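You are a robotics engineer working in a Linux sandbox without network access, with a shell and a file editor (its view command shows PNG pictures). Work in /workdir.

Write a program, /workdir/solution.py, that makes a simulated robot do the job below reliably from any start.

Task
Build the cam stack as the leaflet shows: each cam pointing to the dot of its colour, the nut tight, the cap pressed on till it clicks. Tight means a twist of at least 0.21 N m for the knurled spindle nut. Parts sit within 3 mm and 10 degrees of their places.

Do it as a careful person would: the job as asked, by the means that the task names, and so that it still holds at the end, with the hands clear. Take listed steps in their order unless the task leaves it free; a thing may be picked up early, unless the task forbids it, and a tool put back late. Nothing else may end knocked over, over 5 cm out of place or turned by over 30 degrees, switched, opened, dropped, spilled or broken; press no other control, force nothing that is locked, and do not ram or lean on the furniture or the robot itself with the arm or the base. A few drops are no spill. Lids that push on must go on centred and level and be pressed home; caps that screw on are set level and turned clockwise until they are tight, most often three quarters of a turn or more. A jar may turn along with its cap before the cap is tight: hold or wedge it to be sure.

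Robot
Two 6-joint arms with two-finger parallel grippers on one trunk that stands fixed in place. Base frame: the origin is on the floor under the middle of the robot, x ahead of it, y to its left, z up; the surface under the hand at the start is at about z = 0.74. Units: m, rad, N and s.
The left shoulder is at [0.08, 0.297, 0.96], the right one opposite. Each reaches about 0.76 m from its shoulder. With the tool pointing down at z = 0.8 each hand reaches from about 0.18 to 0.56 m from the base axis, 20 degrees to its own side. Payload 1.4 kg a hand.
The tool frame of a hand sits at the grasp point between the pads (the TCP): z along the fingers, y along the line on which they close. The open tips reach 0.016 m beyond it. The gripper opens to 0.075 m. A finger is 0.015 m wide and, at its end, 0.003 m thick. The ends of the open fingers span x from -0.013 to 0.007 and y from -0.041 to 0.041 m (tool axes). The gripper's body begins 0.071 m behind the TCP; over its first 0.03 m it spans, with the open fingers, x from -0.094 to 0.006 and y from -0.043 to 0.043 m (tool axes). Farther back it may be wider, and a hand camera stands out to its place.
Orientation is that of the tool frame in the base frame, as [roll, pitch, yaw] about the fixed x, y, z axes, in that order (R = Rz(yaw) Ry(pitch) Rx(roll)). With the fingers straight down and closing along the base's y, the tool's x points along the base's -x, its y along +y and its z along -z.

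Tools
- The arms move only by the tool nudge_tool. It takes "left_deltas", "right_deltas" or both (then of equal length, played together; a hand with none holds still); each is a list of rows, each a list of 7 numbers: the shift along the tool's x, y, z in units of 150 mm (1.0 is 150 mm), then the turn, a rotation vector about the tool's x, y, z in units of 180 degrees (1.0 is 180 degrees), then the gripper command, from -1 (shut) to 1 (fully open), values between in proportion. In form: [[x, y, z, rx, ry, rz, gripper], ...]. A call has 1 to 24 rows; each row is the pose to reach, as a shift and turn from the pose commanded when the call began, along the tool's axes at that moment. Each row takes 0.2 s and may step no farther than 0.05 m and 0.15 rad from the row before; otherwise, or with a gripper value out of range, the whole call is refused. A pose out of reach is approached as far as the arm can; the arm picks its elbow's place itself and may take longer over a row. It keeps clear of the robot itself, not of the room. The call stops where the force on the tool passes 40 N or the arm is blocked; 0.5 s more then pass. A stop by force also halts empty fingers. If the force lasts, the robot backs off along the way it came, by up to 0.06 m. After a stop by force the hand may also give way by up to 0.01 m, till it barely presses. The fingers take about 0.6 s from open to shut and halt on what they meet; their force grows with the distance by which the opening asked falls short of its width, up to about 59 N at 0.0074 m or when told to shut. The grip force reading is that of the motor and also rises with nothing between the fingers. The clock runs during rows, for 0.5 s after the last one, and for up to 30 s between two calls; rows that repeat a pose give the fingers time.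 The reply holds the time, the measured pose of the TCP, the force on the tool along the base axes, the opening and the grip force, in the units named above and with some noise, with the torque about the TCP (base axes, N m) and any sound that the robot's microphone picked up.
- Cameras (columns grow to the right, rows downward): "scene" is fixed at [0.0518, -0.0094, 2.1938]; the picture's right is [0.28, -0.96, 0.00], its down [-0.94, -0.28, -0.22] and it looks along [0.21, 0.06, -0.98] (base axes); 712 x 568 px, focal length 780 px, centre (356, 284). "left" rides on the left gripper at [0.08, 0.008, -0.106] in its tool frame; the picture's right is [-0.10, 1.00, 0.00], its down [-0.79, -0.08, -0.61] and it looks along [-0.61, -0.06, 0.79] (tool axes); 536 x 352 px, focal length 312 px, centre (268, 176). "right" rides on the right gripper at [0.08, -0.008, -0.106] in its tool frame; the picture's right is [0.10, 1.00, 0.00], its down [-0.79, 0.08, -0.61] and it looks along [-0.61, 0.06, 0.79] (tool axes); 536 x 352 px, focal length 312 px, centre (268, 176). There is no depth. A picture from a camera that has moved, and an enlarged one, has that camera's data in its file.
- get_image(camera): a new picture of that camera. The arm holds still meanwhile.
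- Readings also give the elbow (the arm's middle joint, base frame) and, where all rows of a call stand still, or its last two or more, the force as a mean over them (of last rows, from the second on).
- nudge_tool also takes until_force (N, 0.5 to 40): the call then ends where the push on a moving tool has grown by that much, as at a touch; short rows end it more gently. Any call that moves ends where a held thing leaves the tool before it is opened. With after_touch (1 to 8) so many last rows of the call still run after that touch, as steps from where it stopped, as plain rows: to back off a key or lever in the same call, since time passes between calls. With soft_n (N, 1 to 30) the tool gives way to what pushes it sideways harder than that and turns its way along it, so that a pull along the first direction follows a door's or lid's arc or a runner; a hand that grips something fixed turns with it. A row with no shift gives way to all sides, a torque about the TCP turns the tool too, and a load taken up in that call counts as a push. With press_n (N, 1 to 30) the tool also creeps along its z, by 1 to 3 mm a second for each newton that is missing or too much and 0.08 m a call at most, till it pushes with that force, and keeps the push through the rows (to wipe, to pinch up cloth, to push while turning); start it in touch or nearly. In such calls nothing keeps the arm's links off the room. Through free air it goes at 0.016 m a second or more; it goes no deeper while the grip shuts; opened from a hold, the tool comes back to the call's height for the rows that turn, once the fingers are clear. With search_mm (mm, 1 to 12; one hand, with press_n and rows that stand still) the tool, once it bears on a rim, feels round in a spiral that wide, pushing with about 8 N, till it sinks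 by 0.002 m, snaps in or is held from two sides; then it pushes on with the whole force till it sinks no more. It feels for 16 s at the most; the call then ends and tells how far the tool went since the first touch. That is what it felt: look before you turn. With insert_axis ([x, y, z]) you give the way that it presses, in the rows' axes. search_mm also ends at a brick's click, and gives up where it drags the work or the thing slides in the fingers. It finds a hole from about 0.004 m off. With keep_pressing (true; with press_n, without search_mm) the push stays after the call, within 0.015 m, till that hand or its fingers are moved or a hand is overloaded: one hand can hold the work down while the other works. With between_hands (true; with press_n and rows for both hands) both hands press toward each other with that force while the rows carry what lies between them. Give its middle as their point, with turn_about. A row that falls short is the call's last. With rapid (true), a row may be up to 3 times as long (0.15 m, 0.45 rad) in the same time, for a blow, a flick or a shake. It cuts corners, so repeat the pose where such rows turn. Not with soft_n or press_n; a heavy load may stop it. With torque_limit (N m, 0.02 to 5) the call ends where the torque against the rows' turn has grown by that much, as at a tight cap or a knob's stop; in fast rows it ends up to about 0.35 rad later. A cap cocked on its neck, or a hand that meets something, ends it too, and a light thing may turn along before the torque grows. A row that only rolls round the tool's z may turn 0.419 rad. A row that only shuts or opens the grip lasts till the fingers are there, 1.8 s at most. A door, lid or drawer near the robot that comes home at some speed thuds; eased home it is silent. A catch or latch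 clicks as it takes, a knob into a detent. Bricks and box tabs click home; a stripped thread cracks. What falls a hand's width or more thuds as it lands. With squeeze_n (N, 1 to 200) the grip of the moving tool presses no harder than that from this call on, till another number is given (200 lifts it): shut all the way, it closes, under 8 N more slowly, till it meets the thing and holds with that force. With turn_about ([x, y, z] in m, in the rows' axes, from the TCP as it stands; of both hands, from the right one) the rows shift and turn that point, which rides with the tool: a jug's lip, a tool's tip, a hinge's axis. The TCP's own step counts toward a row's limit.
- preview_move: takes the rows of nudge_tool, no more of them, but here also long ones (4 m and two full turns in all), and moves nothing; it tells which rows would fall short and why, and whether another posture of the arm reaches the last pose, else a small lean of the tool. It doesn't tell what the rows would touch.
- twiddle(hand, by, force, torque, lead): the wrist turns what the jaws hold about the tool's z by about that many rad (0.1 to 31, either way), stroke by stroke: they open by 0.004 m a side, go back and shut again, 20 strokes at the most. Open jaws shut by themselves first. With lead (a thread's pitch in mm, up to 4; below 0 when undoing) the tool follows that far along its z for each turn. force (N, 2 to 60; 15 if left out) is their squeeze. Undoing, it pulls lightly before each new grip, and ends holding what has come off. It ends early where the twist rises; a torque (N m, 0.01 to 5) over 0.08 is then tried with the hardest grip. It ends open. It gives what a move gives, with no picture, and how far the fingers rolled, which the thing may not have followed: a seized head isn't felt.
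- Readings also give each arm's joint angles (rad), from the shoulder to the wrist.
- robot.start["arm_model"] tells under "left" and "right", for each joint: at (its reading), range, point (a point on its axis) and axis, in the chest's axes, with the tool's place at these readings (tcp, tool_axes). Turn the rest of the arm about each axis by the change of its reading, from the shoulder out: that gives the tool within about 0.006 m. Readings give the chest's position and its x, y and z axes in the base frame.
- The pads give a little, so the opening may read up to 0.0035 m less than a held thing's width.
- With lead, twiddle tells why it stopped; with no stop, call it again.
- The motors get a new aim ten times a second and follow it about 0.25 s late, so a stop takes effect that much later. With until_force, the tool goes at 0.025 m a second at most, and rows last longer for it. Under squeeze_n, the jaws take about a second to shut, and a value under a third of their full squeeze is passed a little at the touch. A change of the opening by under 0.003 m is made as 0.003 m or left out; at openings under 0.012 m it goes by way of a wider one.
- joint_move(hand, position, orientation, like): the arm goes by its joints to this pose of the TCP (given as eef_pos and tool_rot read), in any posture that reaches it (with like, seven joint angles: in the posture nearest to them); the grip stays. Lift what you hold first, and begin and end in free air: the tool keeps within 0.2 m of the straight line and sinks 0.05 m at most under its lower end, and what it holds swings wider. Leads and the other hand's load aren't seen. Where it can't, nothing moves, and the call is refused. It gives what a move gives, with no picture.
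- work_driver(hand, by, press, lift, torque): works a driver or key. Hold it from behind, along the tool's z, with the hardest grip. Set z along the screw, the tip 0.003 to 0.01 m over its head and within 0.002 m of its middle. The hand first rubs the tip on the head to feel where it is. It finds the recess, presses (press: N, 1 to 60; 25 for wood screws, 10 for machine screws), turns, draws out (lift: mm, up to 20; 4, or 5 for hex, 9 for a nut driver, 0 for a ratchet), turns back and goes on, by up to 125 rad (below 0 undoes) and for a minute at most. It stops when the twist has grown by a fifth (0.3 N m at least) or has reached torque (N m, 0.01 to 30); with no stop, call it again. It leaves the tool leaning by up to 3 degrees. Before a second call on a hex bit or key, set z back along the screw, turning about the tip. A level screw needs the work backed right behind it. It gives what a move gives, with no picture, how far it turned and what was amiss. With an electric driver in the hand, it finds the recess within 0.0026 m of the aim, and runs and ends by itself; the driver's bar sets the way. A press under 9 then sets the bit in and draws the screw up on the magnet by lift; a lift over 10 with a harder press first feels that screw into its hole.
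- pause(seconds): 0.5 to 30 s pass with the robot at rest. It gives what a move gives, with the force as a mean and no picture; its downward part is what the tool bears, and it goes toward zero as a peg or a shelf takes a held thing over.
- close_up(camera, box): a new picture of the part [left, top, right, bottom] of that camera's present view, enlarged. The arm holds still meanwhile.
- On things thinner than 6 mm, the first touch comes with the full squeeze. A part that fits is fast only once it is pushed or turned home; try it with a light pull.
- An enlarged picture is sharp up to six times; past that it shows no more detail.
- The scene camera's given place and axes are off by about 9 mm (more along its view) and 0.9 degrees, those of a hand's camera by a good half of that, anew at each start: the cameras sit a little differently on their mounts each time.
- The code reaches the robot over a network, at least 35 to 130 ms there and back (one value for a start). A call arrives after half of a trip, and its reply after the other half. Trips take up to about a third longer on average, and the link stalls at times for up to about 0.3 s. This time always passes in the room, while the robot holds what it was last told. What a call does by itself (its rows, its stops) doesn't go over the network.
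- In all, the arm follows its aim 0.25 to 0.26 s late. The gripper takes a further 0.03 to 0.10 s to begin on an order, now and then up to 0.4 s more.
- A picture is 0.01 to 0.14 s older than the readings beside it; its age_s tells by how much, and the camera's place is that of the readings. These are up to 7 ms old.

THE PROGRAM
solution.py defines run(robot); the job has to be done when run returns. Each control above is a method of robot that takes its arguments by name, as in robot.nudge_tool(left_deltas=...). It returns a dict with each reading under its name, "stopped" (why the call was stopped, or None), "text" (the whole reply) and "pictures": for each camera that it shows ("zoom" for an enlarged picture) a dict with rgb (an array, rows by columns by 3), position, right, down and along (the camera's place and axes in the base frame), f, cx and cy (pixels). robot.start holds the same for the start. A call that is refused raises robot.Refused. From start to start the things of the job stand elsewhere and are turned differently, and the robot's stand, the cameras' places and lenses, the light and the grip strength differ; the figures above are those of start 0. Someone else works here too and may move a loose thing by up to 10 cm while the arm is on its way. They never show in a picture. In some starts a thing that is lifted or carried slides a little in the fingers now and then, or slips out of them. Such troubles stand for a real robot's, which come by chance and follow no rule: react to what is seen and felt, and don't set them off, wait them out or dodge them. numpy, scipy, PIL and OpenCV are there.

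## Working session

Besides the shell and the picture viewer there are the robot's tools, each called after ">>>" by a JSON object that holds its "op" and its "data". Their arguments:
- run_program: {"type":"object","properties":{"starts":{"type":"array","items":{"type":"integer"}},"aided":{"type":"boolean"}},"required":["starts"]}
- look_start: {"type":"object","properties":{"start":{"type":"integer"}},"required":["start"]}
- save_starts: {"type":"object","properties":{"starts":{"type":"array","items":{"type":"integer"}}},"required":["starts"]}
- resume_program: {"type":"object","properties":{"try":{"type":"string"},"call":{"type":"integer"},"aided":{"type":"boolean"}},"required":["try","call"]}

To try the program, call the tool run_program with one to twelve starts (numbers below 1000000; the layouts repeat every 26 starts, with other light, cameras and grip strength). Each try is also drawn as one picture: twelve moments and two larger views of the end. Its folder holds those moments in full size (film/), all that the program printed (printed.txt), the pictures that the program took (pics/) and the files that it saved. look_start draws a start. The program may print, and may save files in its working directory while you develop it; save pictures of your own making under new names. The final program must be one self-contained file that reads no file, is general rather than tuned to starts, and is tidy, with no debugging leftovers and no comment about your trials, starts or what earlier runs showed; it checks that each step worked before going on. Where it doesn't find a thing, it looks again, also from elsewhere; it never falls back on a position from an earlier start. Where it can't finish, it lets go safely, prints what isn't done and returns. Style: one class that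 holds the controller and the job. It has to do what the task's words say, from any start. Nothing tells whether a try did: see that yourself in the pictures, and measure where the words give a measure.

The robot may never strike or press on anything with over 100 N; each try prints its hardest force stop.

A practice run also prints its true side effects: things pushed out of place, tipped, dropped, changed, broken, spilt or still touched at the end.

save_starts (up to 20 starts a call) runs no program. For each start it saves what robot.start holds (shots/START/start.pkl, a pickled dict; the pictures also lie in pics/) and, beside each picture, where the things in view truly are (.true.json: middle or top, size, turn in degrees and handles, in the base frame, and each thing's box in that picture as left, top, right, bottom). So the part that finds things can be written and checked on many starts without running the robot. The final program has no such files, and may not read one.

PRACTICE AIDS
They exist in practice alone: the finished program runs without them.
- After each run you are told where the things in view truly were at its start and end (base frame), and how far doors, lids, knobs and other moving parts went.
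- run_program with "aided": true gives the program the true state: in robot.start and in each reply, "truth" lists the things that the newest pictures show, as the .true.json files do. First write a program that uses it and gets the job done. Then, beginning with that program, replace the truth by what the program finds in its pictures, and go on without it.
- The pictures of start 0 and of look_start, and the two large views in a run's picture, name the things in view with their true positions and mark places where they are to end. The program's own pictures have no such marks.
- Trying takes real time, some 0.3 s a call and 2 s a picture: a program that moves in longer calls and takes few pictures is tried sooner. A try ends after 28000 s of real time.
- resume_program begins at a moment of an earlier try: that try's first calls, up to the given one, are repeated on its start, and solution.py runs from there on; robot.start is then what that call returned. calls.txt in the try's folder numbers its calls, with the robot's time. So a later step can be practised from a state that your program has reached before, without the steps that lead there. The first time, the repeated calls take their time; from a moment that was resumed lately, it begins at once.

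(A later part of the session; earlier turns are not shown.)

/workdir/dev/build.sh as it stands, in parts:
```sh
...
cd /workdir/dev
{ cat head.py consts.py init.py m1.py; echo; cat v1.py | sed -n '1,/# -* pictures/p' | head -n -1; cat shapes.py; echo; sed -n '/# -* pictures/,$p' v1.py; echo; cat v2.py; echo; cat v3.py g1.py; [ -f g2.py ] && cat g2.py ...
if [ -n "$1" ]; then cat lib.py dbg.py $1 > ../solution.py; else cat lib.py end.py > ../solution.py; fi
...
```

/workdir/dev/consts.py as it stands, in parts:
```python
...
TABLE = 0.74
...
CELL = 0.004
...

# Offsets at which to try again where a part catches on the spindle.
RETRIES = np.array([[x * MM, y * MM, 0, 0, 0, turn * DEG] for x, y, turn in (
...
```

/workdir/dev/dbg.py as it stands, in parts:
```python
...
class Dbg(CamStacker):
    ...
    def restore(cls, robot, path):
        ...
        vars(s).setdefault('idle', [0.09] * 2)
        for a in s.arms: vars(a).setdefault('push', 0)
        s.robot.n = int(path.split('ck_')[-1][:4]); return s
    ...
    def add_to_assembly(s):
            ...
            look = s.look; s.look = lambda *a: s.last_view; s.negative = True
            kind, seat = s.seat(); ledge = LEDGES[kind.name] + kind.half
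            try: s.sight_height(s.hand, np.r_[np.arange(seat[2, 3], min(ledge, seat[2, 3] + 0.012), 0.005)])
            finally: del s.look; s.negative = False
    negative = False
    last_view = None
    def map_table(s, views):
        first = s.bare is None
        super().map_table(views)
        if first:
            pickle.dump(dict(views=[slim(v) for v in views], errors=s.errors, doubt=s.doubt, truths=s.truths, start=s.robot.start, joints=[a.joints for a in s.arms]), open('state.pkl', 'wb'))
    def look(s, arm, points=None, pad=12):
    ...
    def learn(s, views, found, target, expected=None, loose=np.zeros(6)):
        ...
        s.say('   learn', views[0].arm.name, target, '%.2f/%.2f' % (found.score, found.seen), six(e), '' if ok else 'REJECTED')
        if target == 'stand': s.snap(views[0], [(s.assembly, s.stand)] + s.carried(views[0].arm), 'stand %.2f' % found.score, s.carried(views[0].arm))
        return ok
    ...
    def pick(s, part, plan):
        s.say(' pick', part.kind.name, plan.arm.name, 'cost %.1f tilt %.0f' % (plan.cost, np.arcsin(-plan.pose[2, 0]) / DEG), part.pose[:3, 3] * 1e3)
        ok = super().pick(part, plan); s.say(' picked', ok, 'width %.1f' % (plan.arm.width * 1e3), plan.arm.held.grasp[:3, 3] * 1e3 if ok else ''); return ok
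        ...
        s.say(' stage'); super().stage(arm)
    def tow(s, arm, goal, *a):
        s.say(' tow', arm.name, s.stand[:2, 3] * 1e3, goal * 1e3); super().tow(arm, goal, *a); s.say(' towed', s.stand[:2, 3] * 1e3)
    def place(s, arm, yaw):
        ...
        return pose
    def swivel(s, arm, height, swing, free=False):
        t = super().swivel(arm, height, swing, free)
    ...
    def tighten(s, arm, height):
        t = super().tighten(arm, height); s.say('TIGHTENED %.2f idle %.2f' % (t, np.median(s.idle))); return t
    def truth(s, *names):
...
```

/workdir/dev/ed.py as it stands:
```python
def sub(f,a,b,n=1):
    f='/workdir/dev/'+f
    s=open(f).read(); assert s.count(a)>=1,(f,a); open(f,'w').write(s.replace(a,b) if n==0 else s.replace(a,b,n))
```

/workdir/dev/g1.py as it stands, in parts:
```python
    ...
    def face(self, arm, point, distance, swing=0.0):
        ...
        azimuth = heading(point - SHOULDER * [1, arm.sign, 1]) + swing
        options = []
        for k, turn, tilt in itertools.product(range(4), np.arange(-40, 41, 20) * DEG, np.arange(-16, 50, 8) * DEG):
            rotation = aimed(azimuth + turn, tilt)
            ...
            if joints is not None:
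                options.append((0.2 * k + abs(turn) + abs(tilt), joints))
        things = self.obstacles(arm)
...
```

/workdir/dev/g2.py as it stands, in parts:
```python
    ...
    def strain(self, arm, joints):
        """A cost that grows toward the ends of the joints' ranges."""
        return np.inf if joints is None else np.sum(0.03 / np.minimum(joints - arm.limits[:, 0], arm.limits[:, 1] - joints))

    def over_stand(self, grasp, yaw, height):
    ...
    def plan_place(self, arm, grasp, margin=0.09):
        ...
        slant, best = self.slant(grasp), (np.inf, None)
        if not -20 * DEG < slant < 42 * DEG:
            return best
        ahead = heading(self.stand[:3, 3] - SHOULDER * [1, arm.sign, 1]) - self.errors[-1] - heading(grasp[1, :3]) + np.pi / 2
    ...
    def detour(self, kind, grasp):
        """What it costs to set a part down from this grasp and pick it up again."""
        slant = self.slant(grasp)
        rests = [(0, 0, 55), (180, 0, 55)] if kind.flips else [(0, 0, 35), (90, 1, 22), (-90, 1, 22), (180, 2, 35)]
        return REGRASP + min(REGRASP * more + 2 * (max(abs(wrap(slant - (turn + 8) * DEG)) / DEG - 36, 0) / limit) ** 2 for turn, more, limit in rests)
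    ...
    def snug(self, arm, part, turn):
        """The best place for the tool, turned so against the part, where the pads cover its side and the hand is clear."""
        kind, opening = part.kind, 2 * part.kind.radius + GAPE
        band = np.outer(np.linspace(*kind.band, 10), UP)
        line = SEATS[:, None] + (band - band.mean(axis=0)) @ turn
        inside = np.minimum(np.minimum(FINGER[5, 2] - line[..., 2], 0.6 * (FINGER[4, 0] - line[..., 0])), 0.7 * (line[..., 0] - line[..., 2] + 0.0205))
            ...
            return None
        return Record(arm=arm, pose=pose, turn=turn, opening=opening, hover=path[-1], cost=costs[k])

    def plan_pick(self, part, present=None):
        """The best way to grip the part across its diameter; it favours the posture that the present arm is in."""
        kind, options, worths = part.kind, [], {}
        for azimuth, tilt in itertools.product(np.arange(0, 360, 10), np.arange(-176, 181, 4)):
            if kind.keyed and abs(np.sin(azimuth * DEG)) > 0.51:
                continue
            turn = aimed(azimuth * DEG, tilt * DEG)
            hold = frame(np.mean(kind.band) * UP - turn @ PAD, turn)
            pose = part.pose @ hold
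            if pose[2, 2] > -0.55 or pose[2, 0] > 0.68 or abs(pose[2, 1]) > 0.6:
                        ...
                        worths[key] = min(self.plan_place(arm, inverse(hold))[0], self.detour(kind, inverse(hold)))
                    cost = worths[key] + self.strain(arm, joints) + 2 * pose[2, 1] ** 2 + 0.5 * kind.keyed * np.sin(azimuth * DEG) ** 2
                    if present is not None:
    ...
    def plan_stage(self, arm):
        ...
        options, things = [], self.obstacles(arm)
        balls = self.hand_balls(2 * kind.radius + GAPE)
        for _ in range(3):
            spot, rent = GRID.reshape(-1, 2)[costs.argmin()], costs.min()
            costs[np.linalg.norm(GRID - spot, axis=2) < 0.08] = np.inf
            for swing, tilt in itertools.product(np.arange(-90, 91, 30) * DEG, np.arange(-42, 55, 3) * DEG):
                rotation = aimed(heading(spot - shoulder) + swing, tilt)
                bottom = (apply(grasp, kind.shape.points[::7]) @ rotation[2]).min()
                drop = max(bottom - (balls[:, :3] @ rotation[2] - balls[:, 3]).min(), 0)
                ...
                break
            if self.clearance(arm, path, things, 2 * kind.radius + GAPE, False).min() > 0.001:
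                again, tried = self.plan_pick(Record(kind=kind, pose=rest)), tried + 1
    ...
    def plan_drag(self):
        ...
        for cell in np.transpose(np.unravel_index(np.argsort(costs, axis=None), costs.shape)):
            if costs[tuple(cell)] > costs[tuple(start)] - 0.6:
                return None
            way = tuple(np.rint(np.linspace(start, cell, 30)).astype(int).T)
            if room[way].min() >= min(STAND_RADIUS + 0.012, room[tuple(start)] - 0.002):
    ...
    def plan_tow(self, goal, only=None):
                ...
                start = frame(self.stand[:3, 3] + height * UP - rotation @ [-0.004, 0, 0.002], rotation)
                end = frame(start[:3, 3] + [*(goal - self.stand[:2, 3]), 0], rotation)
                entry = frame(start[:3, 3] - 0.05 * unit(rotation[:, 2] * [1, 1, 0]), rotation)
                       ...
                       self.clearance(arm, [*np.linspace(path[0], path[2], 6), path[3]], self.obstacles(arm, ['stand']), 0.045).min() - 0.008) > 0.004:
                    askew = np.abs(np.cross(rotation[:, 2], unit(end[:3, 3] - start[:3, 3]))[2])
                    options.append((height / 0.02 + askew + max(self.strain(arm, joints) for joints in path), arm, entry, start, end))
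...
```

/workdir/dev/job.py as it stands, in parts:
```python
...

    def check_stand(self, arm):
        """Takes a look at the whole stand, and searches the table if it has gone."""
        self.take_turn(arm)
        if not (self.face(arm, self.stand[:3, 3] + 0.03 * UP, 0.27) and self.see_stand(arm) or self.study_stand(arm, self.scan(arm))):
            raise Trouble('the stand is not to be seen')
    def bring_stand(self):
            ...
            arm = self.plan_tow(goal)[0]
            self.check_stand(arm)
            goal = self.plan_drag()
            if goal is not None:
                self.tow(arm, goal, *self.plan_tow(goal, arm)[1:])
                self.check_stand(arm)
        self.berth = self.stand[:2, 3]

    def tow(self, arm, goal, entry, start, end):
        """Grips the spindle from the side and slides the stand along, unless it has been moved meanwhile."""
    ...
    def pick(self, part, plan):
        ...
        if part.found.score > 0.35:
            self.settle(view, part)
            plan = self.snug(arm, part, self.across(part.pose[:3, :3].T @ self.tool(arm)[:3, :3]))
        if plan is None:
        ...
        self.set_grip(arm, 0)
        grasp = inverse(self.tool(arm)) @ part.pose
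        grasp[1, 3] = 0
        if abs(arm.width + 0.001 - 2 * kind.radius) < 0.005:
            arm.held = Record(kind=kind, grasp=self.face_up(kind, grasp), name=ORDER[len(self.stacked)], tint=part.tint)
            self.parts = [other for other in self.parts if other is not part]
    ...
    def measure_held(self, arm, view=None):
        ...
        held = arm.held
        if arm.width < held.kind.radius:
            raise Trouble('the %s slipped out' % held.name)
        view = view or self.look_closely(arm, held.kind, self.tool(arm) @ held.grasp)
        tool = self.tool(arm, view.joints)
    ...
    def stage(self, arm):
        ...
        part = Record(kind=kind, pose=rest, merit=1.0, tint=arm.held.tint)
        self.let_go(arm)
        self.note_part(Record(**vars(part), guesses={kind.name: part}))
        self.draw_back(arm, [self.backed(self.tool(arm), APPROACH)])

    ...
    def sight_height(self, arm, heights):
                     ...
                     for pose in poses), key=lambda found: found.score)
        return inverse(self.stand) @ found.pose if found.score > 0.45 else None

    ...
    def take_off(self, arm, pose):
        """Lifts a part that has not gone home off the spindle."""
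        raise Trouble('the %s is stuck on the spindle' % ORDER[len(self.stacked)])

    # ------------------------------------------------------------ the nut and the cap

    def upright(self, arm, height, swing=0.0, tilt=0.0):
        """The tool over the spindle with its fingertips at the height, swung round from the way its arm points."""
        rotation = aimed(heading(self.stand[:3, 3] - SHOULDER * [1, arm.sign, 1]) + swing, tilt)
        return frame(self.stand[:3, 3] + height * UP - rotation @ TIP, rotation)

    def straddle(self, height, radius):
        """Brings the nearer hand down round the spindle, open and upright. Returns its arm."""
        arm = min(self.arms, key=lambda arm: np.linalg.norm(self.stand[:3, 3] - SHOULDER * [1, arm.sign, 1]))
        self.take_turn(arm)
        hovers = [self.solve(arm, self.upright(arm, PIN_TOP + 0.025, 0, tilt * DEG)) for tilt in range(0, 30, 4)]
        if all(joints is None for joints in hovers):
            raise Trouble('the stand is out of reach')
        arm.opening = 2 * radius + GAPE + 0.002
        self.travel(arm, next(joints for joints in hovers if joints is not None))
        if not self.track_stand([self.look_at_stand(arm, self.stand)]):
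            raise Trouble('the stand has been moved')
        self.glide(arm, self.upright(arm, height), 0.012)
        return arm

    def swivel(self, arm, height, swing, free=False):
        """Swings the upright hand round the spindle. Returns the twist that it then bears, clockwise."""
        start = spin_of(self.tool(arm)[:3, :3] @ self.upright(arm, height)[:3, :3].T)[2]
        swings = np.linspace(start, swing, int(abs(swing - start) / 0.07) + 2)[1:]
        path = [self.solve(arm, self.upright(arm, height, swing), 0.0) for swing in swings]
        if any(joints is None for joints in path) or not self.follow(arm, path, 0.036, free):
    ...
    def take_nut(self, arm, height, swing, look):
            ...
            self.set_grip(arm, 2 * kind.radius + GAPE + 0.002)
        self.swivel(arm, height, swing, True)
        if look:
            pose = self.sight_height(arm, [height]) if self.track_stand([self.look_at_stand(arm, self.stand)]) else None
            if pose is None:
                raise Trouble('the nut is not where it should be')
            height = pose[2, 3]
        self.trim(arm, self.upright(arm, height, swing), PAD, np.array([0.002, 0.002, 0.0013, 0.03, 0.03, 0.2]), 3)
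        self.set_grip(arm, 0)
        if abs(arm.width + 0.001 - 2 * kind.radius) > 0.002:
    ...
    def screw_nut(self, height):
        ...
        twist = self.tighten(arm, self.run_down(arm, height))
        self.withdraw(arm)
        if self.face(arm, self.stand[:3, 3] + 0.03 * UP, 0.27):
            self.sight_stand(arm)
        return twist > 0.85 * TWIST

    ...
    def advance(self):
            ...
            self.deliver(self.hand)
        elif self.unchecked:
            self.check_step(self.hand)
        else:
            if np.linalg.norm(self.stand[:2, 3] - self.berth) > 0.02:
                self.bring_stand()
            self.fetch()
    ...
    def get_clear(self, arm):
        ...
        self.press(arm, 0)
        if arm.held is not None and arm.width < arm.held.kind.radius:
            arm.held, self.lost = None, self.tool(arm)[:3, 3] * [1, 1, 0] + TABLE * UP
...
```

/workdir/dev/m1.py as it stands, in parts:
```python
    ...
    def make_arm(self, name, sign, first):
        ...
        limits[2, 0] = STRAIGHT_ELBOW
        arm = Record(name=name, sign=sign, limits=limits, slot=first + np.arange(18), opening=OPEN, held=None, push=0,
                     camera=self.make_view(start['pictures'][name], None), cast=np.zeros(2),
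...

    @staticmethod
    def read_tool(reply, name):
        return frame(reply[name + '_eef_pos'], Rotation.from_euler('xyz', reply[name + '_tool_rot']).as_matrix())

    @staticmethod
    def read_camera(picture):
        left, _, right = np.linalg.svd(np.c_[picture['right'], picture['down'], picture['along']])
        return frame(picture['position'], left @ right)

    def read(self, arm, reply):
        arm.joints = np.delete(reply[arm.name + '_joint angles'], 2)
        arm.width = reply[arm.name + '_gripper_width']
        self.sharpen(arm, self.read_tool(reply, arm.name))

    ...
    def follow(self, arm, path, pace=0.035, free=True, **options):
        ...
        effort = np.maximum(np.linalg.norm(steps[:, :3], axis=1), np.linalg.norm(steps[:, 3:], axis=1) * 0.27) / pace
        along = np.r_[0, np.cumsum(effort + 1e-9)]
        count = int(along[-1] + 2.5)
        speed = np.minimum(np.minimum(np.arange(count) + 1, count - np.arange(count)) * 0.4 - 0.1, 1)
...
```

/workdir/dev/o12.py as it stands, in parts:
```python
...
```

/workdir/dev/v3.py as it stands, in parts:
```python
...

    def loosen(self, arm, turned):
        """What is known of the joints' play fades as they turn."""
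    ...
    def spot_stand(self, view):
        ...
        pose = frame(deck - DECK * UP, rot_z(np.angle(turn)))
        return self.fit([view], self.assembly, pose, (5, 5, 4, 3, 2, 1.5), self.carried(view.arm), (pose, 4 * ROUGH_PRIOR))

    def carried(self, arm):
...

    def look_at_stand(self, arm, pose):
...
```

```bash
cd /workdir/dev && cat g1.py g2.py > g.py && rm g1.py g2.py && sed -i 's/cat v3.py g1.py; \[ -f g2.py \] && cat g2.py; /cat v3.py g.py;/' build.sh && cat > /tmp/e.py <<'EOF'
import sys; sys.path.insert(0, '/workdir/dev')
from ed import sub
# slow near a straight elbow
sub('m1.py', '''        along = np.r_[0, np.cumsum(effort + 1e-9)]
''', '''        along = np.r_[0, np.cumsum(np.maximum(effort, np.abs(np.diff(self.stretch(path.T))) / 0.12) + 1e-9)]
''')
sub('m1.py', '''    @staticmethod
    def room(arm, joints):''', '''    @staticmethod
    def stretch(joints):
        """Grows from 1 as the elbow straightens; there the hand strays from its readings, the more so the faster it goes."""
        return 1 / np.sin(np.clip(joints[2] - np.arctan2(FOREARM[2], FOREARM[0]), 0.1, np.pi / 2))

    @staticmethod
    def room(arm, joints):''')
sub('g.py', '''        """A cost that grows toward the ends of the joints' ranges."""
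        return np.inf if joints is None else np.sum(0.03 / np.minimum(joints - arm.limits[:, 0], arm.limits[:, 1] - joints))
''', '''        """A cost that grows toward the ends of the joints' ranges and with the stretch of the arm."""
        if joints is None:
            return np.inf
        return np.sum(0.03 / np.minimum(joints - arm.limits[:, 0], arm.limits[:, 1] - joints)) + 0.06 * (self.stretch(joints) ** 2 - 1)
''')
sub('g.py', '''options.append((0.2 * k + abs(turn) + abs(tilt), joints))''', '''options.append((0.2 * k + abs(turn) + abs(tilt) + self.strain(arm, joints), joints))''')
# pinch
sub('g.py', '''        if not -20 * DEG < slant < 42 * DEG:
''', '''        if not -20 * DEG < slant < 42 * DEG or abs(grasp[1, 2]) > 0.35:
''')
sub('g.py', '''        slant = self.slant(grasp)
        rests = [(0, 0, 55), (180''', '''        if self.pinched(grasp):
            return REGRASP + 0.7
        slant = self.slant(grasp)
        rests = [(0, 0, 55), (180''')
sub('g.py', '''    @staticmethod
    def slant(grasp):''', '''    @staticmethod
    def pinched(grasp):
        """Whether the fingers close on a part's faces and not across its diameter."""
        return abs(grasp[1, 2]) > 0.7

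    def contact(self, kind, turn):
        """The line on a part that the pads should cover with the tool turned so against it, and the part's width there."""
        if self.pinched(turn.T):
            return np.outer(np.linspace(0.009, 0.002, 10) - kind.radius, turn[:, 2]), 2 * kind.half
        return np.outer(np.linspace(*kind.band, 10), UP), 2 * kind.radius

    @staticmethod
    def slant(grasp):''')
sub('g.py', '''        kind, opening = part.kind, 2 * part.kind.radius + GAPE
        band = np.outer(np.linspace(*kind.band, 10), UP)
''', '''        band, span = self.contact(part.kind, turn)
        opening = span + GAPE
''')
sub('g.py', '''turn=turn, opening=opening, hover''', '''span=span, opening=opening, hover''')
sub('g.py', '''        """The best way to grip the part across its diameter; it favours the posture that the present arm is in."""
        kind, options, worths = part.kind, [], {}
        for azimuth, tilt in itertools.product(np.arange(0, 360, 10), np.arange(-176, 181, 4)):
            if kind.keyed and abs(np.sin(azimuth * DEG)) > 0.51:
                continue
            turn = aimed(azimuth * DEG, tilt * DEG)
            hold = frame(np.mean(kind.band) * UP - turn @ PAD, turn)
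''', '''        """The best way to grip the part; it favours the posture that the present arm is in."""
        kind, options, worths = part.kind, [], {}
        ways = [(tilt, 0) for tilt in range(-176, 181, 4)] + [(90, 90), (90, -90)] * kind.flips
        for azimuth, (tilt, twist) in itertools.product(range(0, 360, 10), ways):
            askew = abs(np.sin(azimuth * DEG)) * (kind.keyed and not twist)
            if askew > 0.51:
                continue
            turn = aimed(azimuth * DEG, tilt * DEG) @ rot_z(twist * DEG)
            hold = frame(self.contact(kind, turn)[0].mean(axis=0) - turn @ PAD, turn)
''')
sub('g.py', '''2 * pose[2, 1] ** 2 + 0.5 * kind.keyed * np.sin(azimuth * DEG) ** 2''', '''3 * pose[2, 1] ** 2 + 0.5 * askew ** 2''')
sub('g.py', '''        balls = self.hand_balls(2 * kind.radius + GAPE)
''', '''        balls = self.hand_balls(arm.held.span + GAPE)
        leans = [(0, 45), (0, -45)] if self.pinched(grasp) else [(tilt, 0) for tilt in range(-42, 55, 3)]
''')
sub('g.py', '''            for swing, tilt in itertools.product(np.arange(-90, 91, 30) * DEG, np.arange(-42, 55, 3) * DEG):
                rotation = aimed(heading(spot - shoulder) + swing, tilt)
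''', '''            for swing, (tilt, roll) in itertools.product(np.arange(-90, 91, 30) * DEG, np.radians(leans)):
                rotation = aimed(heading(spot - shoulder) + swing, tilt, roll)
''')
sub('g.py', '''things, 2 * kind.radius + GAPE, False)''', '''things, arm.held.span + GAPE, False)''')
sub('job.py', '''        if abs(arm.width + 0.001 - 2 * kind.radius) < 0.005:
            arm.held = Record(kind=kind, grasp''', '''        if abs(arm.width + 0.001 - span) < 0.005:
            arm.held = Record(kind=kind, span=span, grasp''')
sub('job.py', '''        grasp = inverse(self.tool(arm)) @ part.pose
''', '''        grasp, span = inverse(self.tool(arm)) @ part.pose, plan.span
''')
sub('job.py', '''    @staticmethod
    def across(turn):
        """The nearest turn of the tool, in a part's axes, that closes square to the part's axis."""
        return turn_onto(turn[:, 1], turn[:, 1] * [1, 1, 0]) @ turn
''', '''    def squared(self, turn):
        """The nearest turn of the tool, in a part's axes, that closes along the part's axis or square to it."""
        return turn_onto(turn[:, 1], turn[:, 1] * (UP if self.pinched(turn.T) else 1 - UP)) @ turn
''')
sub('job.py', 'self.across(', 'self.squared(')
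sub('job.py', '''        if arm.width < held.kind.radius:
            raise Trouble('the %s slipped out' % held.name)
''', '''        if arm.width < held.span / 2:
            raise Trouble('the %s slipped out' % held.name)
        if self.pinched(held.grasp):
            return False
''')
sub('job.py', '''arm.width < arm.held.kind.radius:''', '''arm.width < arm.held.span / 2:''')
sub('job.py', '''            self.settle(view, part)
            plan = self.snug(''', '''            if self.unchecked:
                part.pose = part.found.pose
            else:
                self.settle(view, part)
            plan = self.snug(''')
sub('job.py', '''        raise Trouble('the %s is stuck on the spindle' % ORDER[len(self.stacked)])
''', '''        part = Record(kind=self.seat()[0], pose=self.stand @ pose, tint=None)
        plan = self.plan_pick(part, arm)
        if plan is None:
            raise Trouble('the %s cannot be taken off the spindle' % ORDER[len(self.stacked)])
        self.take_turn(plan.arm)
        plan.arm.opening = plan.opening
        self.travel(plan.arm, plan.hover)
        self.pick(part, plan)
''')
# the pending part hides the stand; jostle
sub('v3.py', '''    def carried(self, arm):
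        return [] if arm.held is None else [(arm.held.kind.shape, self.tool(arm) @ arm.held.grasp)]
''', '''    def screens(self, arm):
        """What hides some of the stand: the part in the hand, or the one last put on the spindle."""
        if arm.held is not None:
            return [(arm.held.kind.shape, self.tool(arm) @ arm.held.grasp)]
        return [(self.seat()[0].shape, self.stand @ self.seat()[1])] if self.unchecked else []
''')
s = open('v3.py').read().replace('self.carried(', 'self.screens('); open('v3.py', 'w').write(s)
s = open('dbg.py').read().replace('s.carried(', 's.screens('); open('dbg.py', 'w').write(s)
sub('v3.py', '''    def loosen(self, arm, turned):''', '''    def jostle(self, turn):
        """Allows for the hand having shifted the stand a little and turned it by about so much."""
        self.doubt[[-3, -2, -1], [-3, -2, -1]] += np.square([0.02 * turn, 0.02 * turn, turn])

    def loosen(self, arm, turned):''')
sub('job.py', '''return inverse(self.stand) @ found.pose if found.score > 0.45 else None''', '''return inverse(self.stand) @ found.pose if found.score > 0.36 else None''')
sub('job.py', '''        self.check_stand(arm)
        ledge = LEDGES[kind.name] + kind.half
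        for heights in ([seat[2, 3]] if kind.name not in ('nut', 'cap') else [], np.r_[np.arange(seat[2, 3], ledge, 0.005), ledge]):
            pose = self.sight_height(arm, heights) if len(heights) else None
            if pose is not None:
                return pose
        return None
''', '''        ledge = LEDGES[kind.name] + kind.half
        ladder = np.r_[np.arange(seat[2, 3], ledge, 0.005), ledge]
        for swing in (0, 45 * DEG, -45 * DEG):
            self.check_stand(arm, swing)
            for heights in [ladder] if kind.name in ('nut', 'cap') else [ladder[:1], ladder]:
                pose = self.sight_height(arm, heights)
                if pose is not None:
                    return pose
        return None
''')
sub('job.py', '''    def check_stand(self, arm):''', '''    def check_stand(self, arm, swing=0.0):''')
sub('job.py', '''0.03 * UP, 0.27) and self.see_stand(arm) or''', '''0.03 * UP, 0.27, swing) and self.see_stand(arm) or''')
# nut with a lean
sub('job.py', '''    def upright(self, arm, height, swing=0.0, tilt=0.0):
        """The tool over the spindle with its fingertips at the height, swung round from the way its arm points."""
        rotation = aimed(heading(self.stand[:3, 3] - SHOULDER * [1, arm.sign, 1]) + swing, tilt)
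''', '''    def upright(self, arm, height, swing=0.0, lean=None):
        """The tool over the spindle with its fingertips at the height, swung round from the way its arm points."""
        rotation = aimed(heading(self.stand[:3, 3] - SHOULDER * [1, arm.sign, 1]) + swing, arm.lean if lean is None else lean)
''')
s = open('job.py').read()
a, b = s.index('    def straddle('), s.index('    def swivel(')
s = s[:a] + '''    def straddle(self, height, radius):
        """Brings a hand down round the spindle, open and as upright as its reach allows. Returns its arm."""
        def cost(arm, lean, height, swings):
            return (lean / 0.3) ** 2 + max(self.strain(arm, self.solve(arm, self.upright(arm, height, swing, lean))) for swing in swings)

        leans = np.arange(0, 31, 3) * DEG
        arm, lean = min(itertools.product(self.arms, leans[:8]), key=lambda option: cost(*option, height, (-SWING, 0, SWING)))
        above = min(leans[leans >= lean], key=lambda lean: cost(arm, lean, PIN_TOP + 0.025, [0]))
        if np.isinf(cost(arm, above, PIN_TOP + 0.025, [0]) + cost(arm, lean, height, (-SWING, 0, SWING))):
            raise Trouble('the stand is out of reach')
        self.take_turn(arm)
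        arm.opening, arm.lean = 2 * radius + GAPE + 0.002, lean
        self.travel(arm, self.solve(arm, self.upright(arm, PIN_TOP + 0.025, 0, above)))
        if not self.track_stand([self.look_at_stand(arm, self.stand)]):
            raise Trouble('the stand has been moved')
        self.glide(arm, self.upright(arm, height), 0.012)
        return arm

''' + s[b:]
open('job.py', 'w').write(s)
sub('m1.py', 'held=None, push=0,', 'held=None, push=0, lean=0,')
sub('job.py', '''        self.swivel(arm, height, swing, True)
        if look:
            pose = self.sight_height(arm, [height]) if self.track_stand([self.look_at_stand(arm, self.stand)]) else None
            if pose is None:
                raise Trouble('the nut is not where it should be')
            height = pose[2, 3]
''', '''        self.swivel(arm, height, swing, True)
        self.jostle(0.03)
        if look:
            if not self.see_stand(arm):
                raise Trouble('the stand is not where it should be')
            pose = self.sight_height(arm, [height])
            height = height if pose is None else pose[2, 3]
''')
sub('job.py', '''        self.withdraw(arm)
        if self.face(arm, self.stand[:3, 3] + 0.03 * UP, 0.27):
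            self.sight_stand(arm)
''', '''        self.withdraw(arm)
        self.jostle(0.1)
        self.check_stand(arm)
''')
sub('job.py', '''        self.let_go(arm)
        self.rise(arm, TABLE + PIN_TOP + 0.045''', '''        self.let_go(arm)
        self.jostle(0.015)
        self.rise(arm, TABLE + PIN_TOP + 0.045''')
# tow
sub('g.py', '''            if costs[tuple(cell)] > costs[tuple(start)] - 0.6:
                return None
''', '''            if costs[tuple(cell)] > costs[tuple(start)] - 0.6 or np.linalg.norm(cell - start) * CELL < 0.02:
                return None
''')
sub('g.py', '''        options = []
        for arm, swing, tilt in itertools.product([only]''', '''        options, way = [], np.r_[goal - self.stand[:2, 3], 0]
        way += TOW_LAG * unit(way)
        for arm, swing, tilt in itertools.product([only]''')
sub('g.py', '''end = frame(start[:3, 3] + [*(goal - self.stand[:2, 3]), 0], rotation)''', '''end = frame(start[:3, 3] + way, rotation)''')
sub('g.py', '''unit(end[:3, 3] - start[:3, 3]))[2])''', '''unit(way))[2])''')
sub('job.py', '''self.tow(arm, goal, *self''', '''self.tow(arm, *self''')
sub('job.py', '''def tow(self, arm, goal, entry''', '''def tow(self, arm, entry''')
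sub('dbg.py', '''    def tow(s, arm, goal, *a):
        s.say(' tow', arm.name, s.stand[:2, 3] * 1e3, goal * 1e3); super().tow(arm, goal, *a);''', '''    def tow(s, arm, *a):
        s.say(' tow', arm.name, s.stand[:2, 3] * 1e3, s.plan_drag() * 1e3); super().tow(arm, *a);''')
sub('consts.py', '''# Offsets at which''', '''# How far the towed stand falls short of the hand's aim.
TOW_LAG = 0.01

# Offsets at which''')
sub('dbg.py', '''vars(a).setdefault('push', 0)''', '''vars(a).setdefault('lean', 0); a.held and vars(a.held).setdefault('span', 2 * a.held.kind.radius)''')
sub('dbg.py', '''        t = super().tighten(arm, height); s.say('TIGHTENED %.2f idle %.2f' % (t, np.median(s.idle))); return t''', '''        t = super().tighten(arm, height); s.say('TIGHTENED %.2f idle %.2f %s lean %.0f' % (t, np.median(s.idle), arm.name, arm.lean / DEG)); return t''')
sub('dbg.py', '''' pick', part.kind.name, plan.arm.name, 'cost %.1f tilt %.0f' % (plan.cost, np.arcsin(-plan.pose[2, 0]) / DEG)''', '''' pick', part.kind.name, plan.arm.name, 'cost %.1f tilt %.0f span %.0f elbow %.2f' % (plan.cost, np.arcsin(-plan.pose[2, 0]) / DEG, plan.span * 1e3, s.solve(plan.arm, plan.pose, -1)[2])''')
EOF
python3 /tmp/e.py && ./build.sh s2.py && cat > o13.py <<'EOF'
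from o12 import *
import time
J=ck('../runs/036_start0/'+[f for f in sorted(__import__('os').listdir('../runs/036_start0')) if f.startswith('ck_0246')][-1])
for a in J.arms: a.lean=0
part=J.wanted(); t=time.time(); plan=J.plan_pick(part); print(part.pose, time.time()-t, plan)
arm=plan.arm; arm.held=Record(kind=part.kind,span=plan.span,grasp=J.face_up(part.kind,inverse(plan.pose)@part.pose)); J.parts=[p for p in J.parts if p is not part]
t=time.time(); print(J.plan_place(arm,arm.held.grasp)); print(*J.plan_stage(arm),time.time()-t,sep='\n')
EOF
python3 o13.py
```

```text
[[ 0.929  0.324 -0.18   0.513]
 [ 0.137  0.15   0.979  0.259]
 [ 0.345 -0.934  0.095  0.758]
 [ 0.     0.     0.     1.   ]] 0.05736875534057617 namespace(arm=namespace(name='left', sign=1, limits=array([[-2.583,  3.019],
       [-1.536,  2.059],
       [ 0.42 ,  3.054],
       [-1.536,  1.536],
       [ 0.035,  3.107],
       [-2.059,  2.059]]), slot=array([ 0,  1,  2,  3,  4,  5,  6,  7,  8,  9, 10, 11, 12, 13, 14, 15, 16, 17]), opening=0.075, held=None, push=0, camera=namespace(rgb=array([[[134, 152, 118],
        [134, 152, 119],
        [138, 154, 122],
        ...,
        [108, 126,  97],
        [108, 124,  97],
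        [104, 118,  92]],

       [[130, 147, 114],
        [131, 148, 117],
        [132, 150, 117],
        ...,
        [107, 123,  96],
        [105, 121,  94],
        [104, 119,  93]],

       [[128, 146, 113],
        [129, 147, 115],
        [131, 149, 116],
        ...,
        [106, 122,  94],
        [104, 121,  93],
        [106, 122,  94]],

       ...,

       [[124, 109,  92],
        [124, 109,  92],
        [125, 110,  91],
        ...,
        [154, 134, 106],
        [152, 133, 105],
        [155, 134, 104]],

       [[124, 109,  92],
        [122, 108,  90],
        [123, 108,  90],
        ...,
        [155, 135, 106],
        [153, 133, 103],
        [154, 134, 104]],

       [[127, 112,  94],
        [125, 111,  94],
        [125, 110,  92],
        ...,
        [158, 138, 108],
        [153, 131, 103],
        [152, 133, 104]]], shape=(352, 536, 3), dtype=uint8), smooth=array([[[132.275, 149.794, 117.005],
        [133.018, 150.415, 117.935],
        [135.324, 152.315, 120.013],
        ...,
        [107.502, 124.08 ,  96.413],
        [106.192, 122.122,  95.056],
        [105.32 , 120.66 ,  94.048]],

       [[130.922, 148.404, 115.89 ],
        [131.594, 149.077, 116.762],
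        [133.635, 150.993, 118.585],
        ...,
        [107.102, 123.436,  95.898],
        [105.678, 121.711,  94.527],
        [105.061, 120.722,  93.833]],

       [[129.571, 147.371, 114.881],
        [130.062, 147.886, 115.455],
        [131.632, 149.417, 116.709],
        ...,
        [106.904, 123.439,  95.558],
        [105.469, 121.991,  94.344],
        [105.234, 121.59 ,  94.056]],

       ...,

       [[123.51 , 108.706,  91.638],
        [123.502, 108.786,  91.405],
        [123.522, 109.076,  91.305],
        ...,
        [154.128, 134.047, 105.37 ],
        [153.809, 133.828, 105.093],
        [154.003, 133.85 , 104.869]],

       [[123.944, 109.289,  91.894],
        [123.694, 109.108,  91.492],
        [123.761, 109.137,  91.162],
        ...,
        [154.828, 134.8  , 105.842],
        [153.708, 133.584, 104.402],
        [153.432, 133.316, 103.935]],

       [[124.56 , 109.997,  92.493],
        [124.155, 109.663,  92.041],
        [124.104, 109.44 ,  91.44 ],
        ...,
        [155.537, 135.432, 106.213],
        [153.854, 133.471, 104.298],
        [153.159, 132.95 , 103.721]]], shape=(352, 536, 3), dtype=float32), pose=array([[ 0.716,  0.551,  0.429,  0.297],
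       [ 0.698, -0.564, -0.441,  0.116],
       [-0.001,  0.615, -0.788,  1.02 ],
       [ 0.   ,  0.   ,  0.   ,  1.   ]]), f=312.3, centre=array([267.5, 175.5]), size=array([536, 352]), free=array([[ True,  True,  True, ...,  True,  True,  True],
       [ True,  True,  True, ...,  True,  True,  True],
       [ True,  True,  True, ...,  True,  True,  True],
       ...,
       [ True,  True,  True, ...,  True,  True,  True],
       [ True,  True,  True, ...,  True,  True,  True],
       [ True,  True,  True, ...,  True,  True,  True]], shape=(352, 536))), cast=array([ 0.071, -0.002]), mount=array([[-0.097, -0.787, -0.609,  0.08 ],
       [ 0.995, -0.077, -0.06 ,  0.008],
       [ 0.   , -0.612,  0.791, -0.106],
       [ 0.   ,  0.   ,  0.   ,  1.   ]]), joints=array([-0.57 , -0.035,  1.818,  1.34 ,  1.558, -0.583]), width=0.0748, aim=array([-0.572, -0.048,  1.823,  1.332,  1.559, -0.591]), lean=0), pose=array([[-0.858, -0.18 ,  0.481,  0.503],
       [-0.109,  0.979,  0.171,  0.255],
       [-0.502,  0.095, -0.86 ,  0.779],
       [ 0.   ,  0.   ,  0.   ,  1.   ]]), span=0.009, opening=0.020999999999999998, hover=array([0.193, 0.502, 1.845, 0.308, 1.823, 0.267]), cost=np.float64(4.891196537414945))
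(inf, None)
[[-0.996 -0.06   0.06   0.316]
 [-0.085  0.705 -0.705  0.196]
 [ 0.    -0.707 -0.707  0.773]
 [ 0.     0.     0.     1.   ]]
[[ 0.996  0.089  0.     0.316]
 [-0.089  0.996  0.     0.18 ]
 [-0.    -0.     1.     0.744]
 [ 0.     0.     0.     1.   ]]
1.5520639419555664
```

```bash
cd /workdir/dev && cat > rep.sh <<'EOF'
#!/bin/bash
# usage: rep.sh NNN  -> short report of a batch
for d in /workdir/runs/$1_start*; do echo "== ${d##*_} $(grep -c lined $d/log.txt) lined, $(grep -c ' stage' $d/log.txt) staged, $(grep -c ' tow ' $d/log.txt) tows, $(grep -c identify $d/log.txt) ident; $(grep TIGHT $d/log.txt | cut -c6- | tr '\n' ' ')"
grep -E "SETBACK|STOPPED|REACH|TEXT|ASTRAY|picked False|[0-9] not on|neg ON" $d/log.txt | grep -v "heard: snap" | sed -e 's/RuntimeError//; s/ < advance < advance//' | cut -c1-${2:-150} | head -${3:-12}; done
EOF
chmod +x rep.sh
```

```text
(no output)
```

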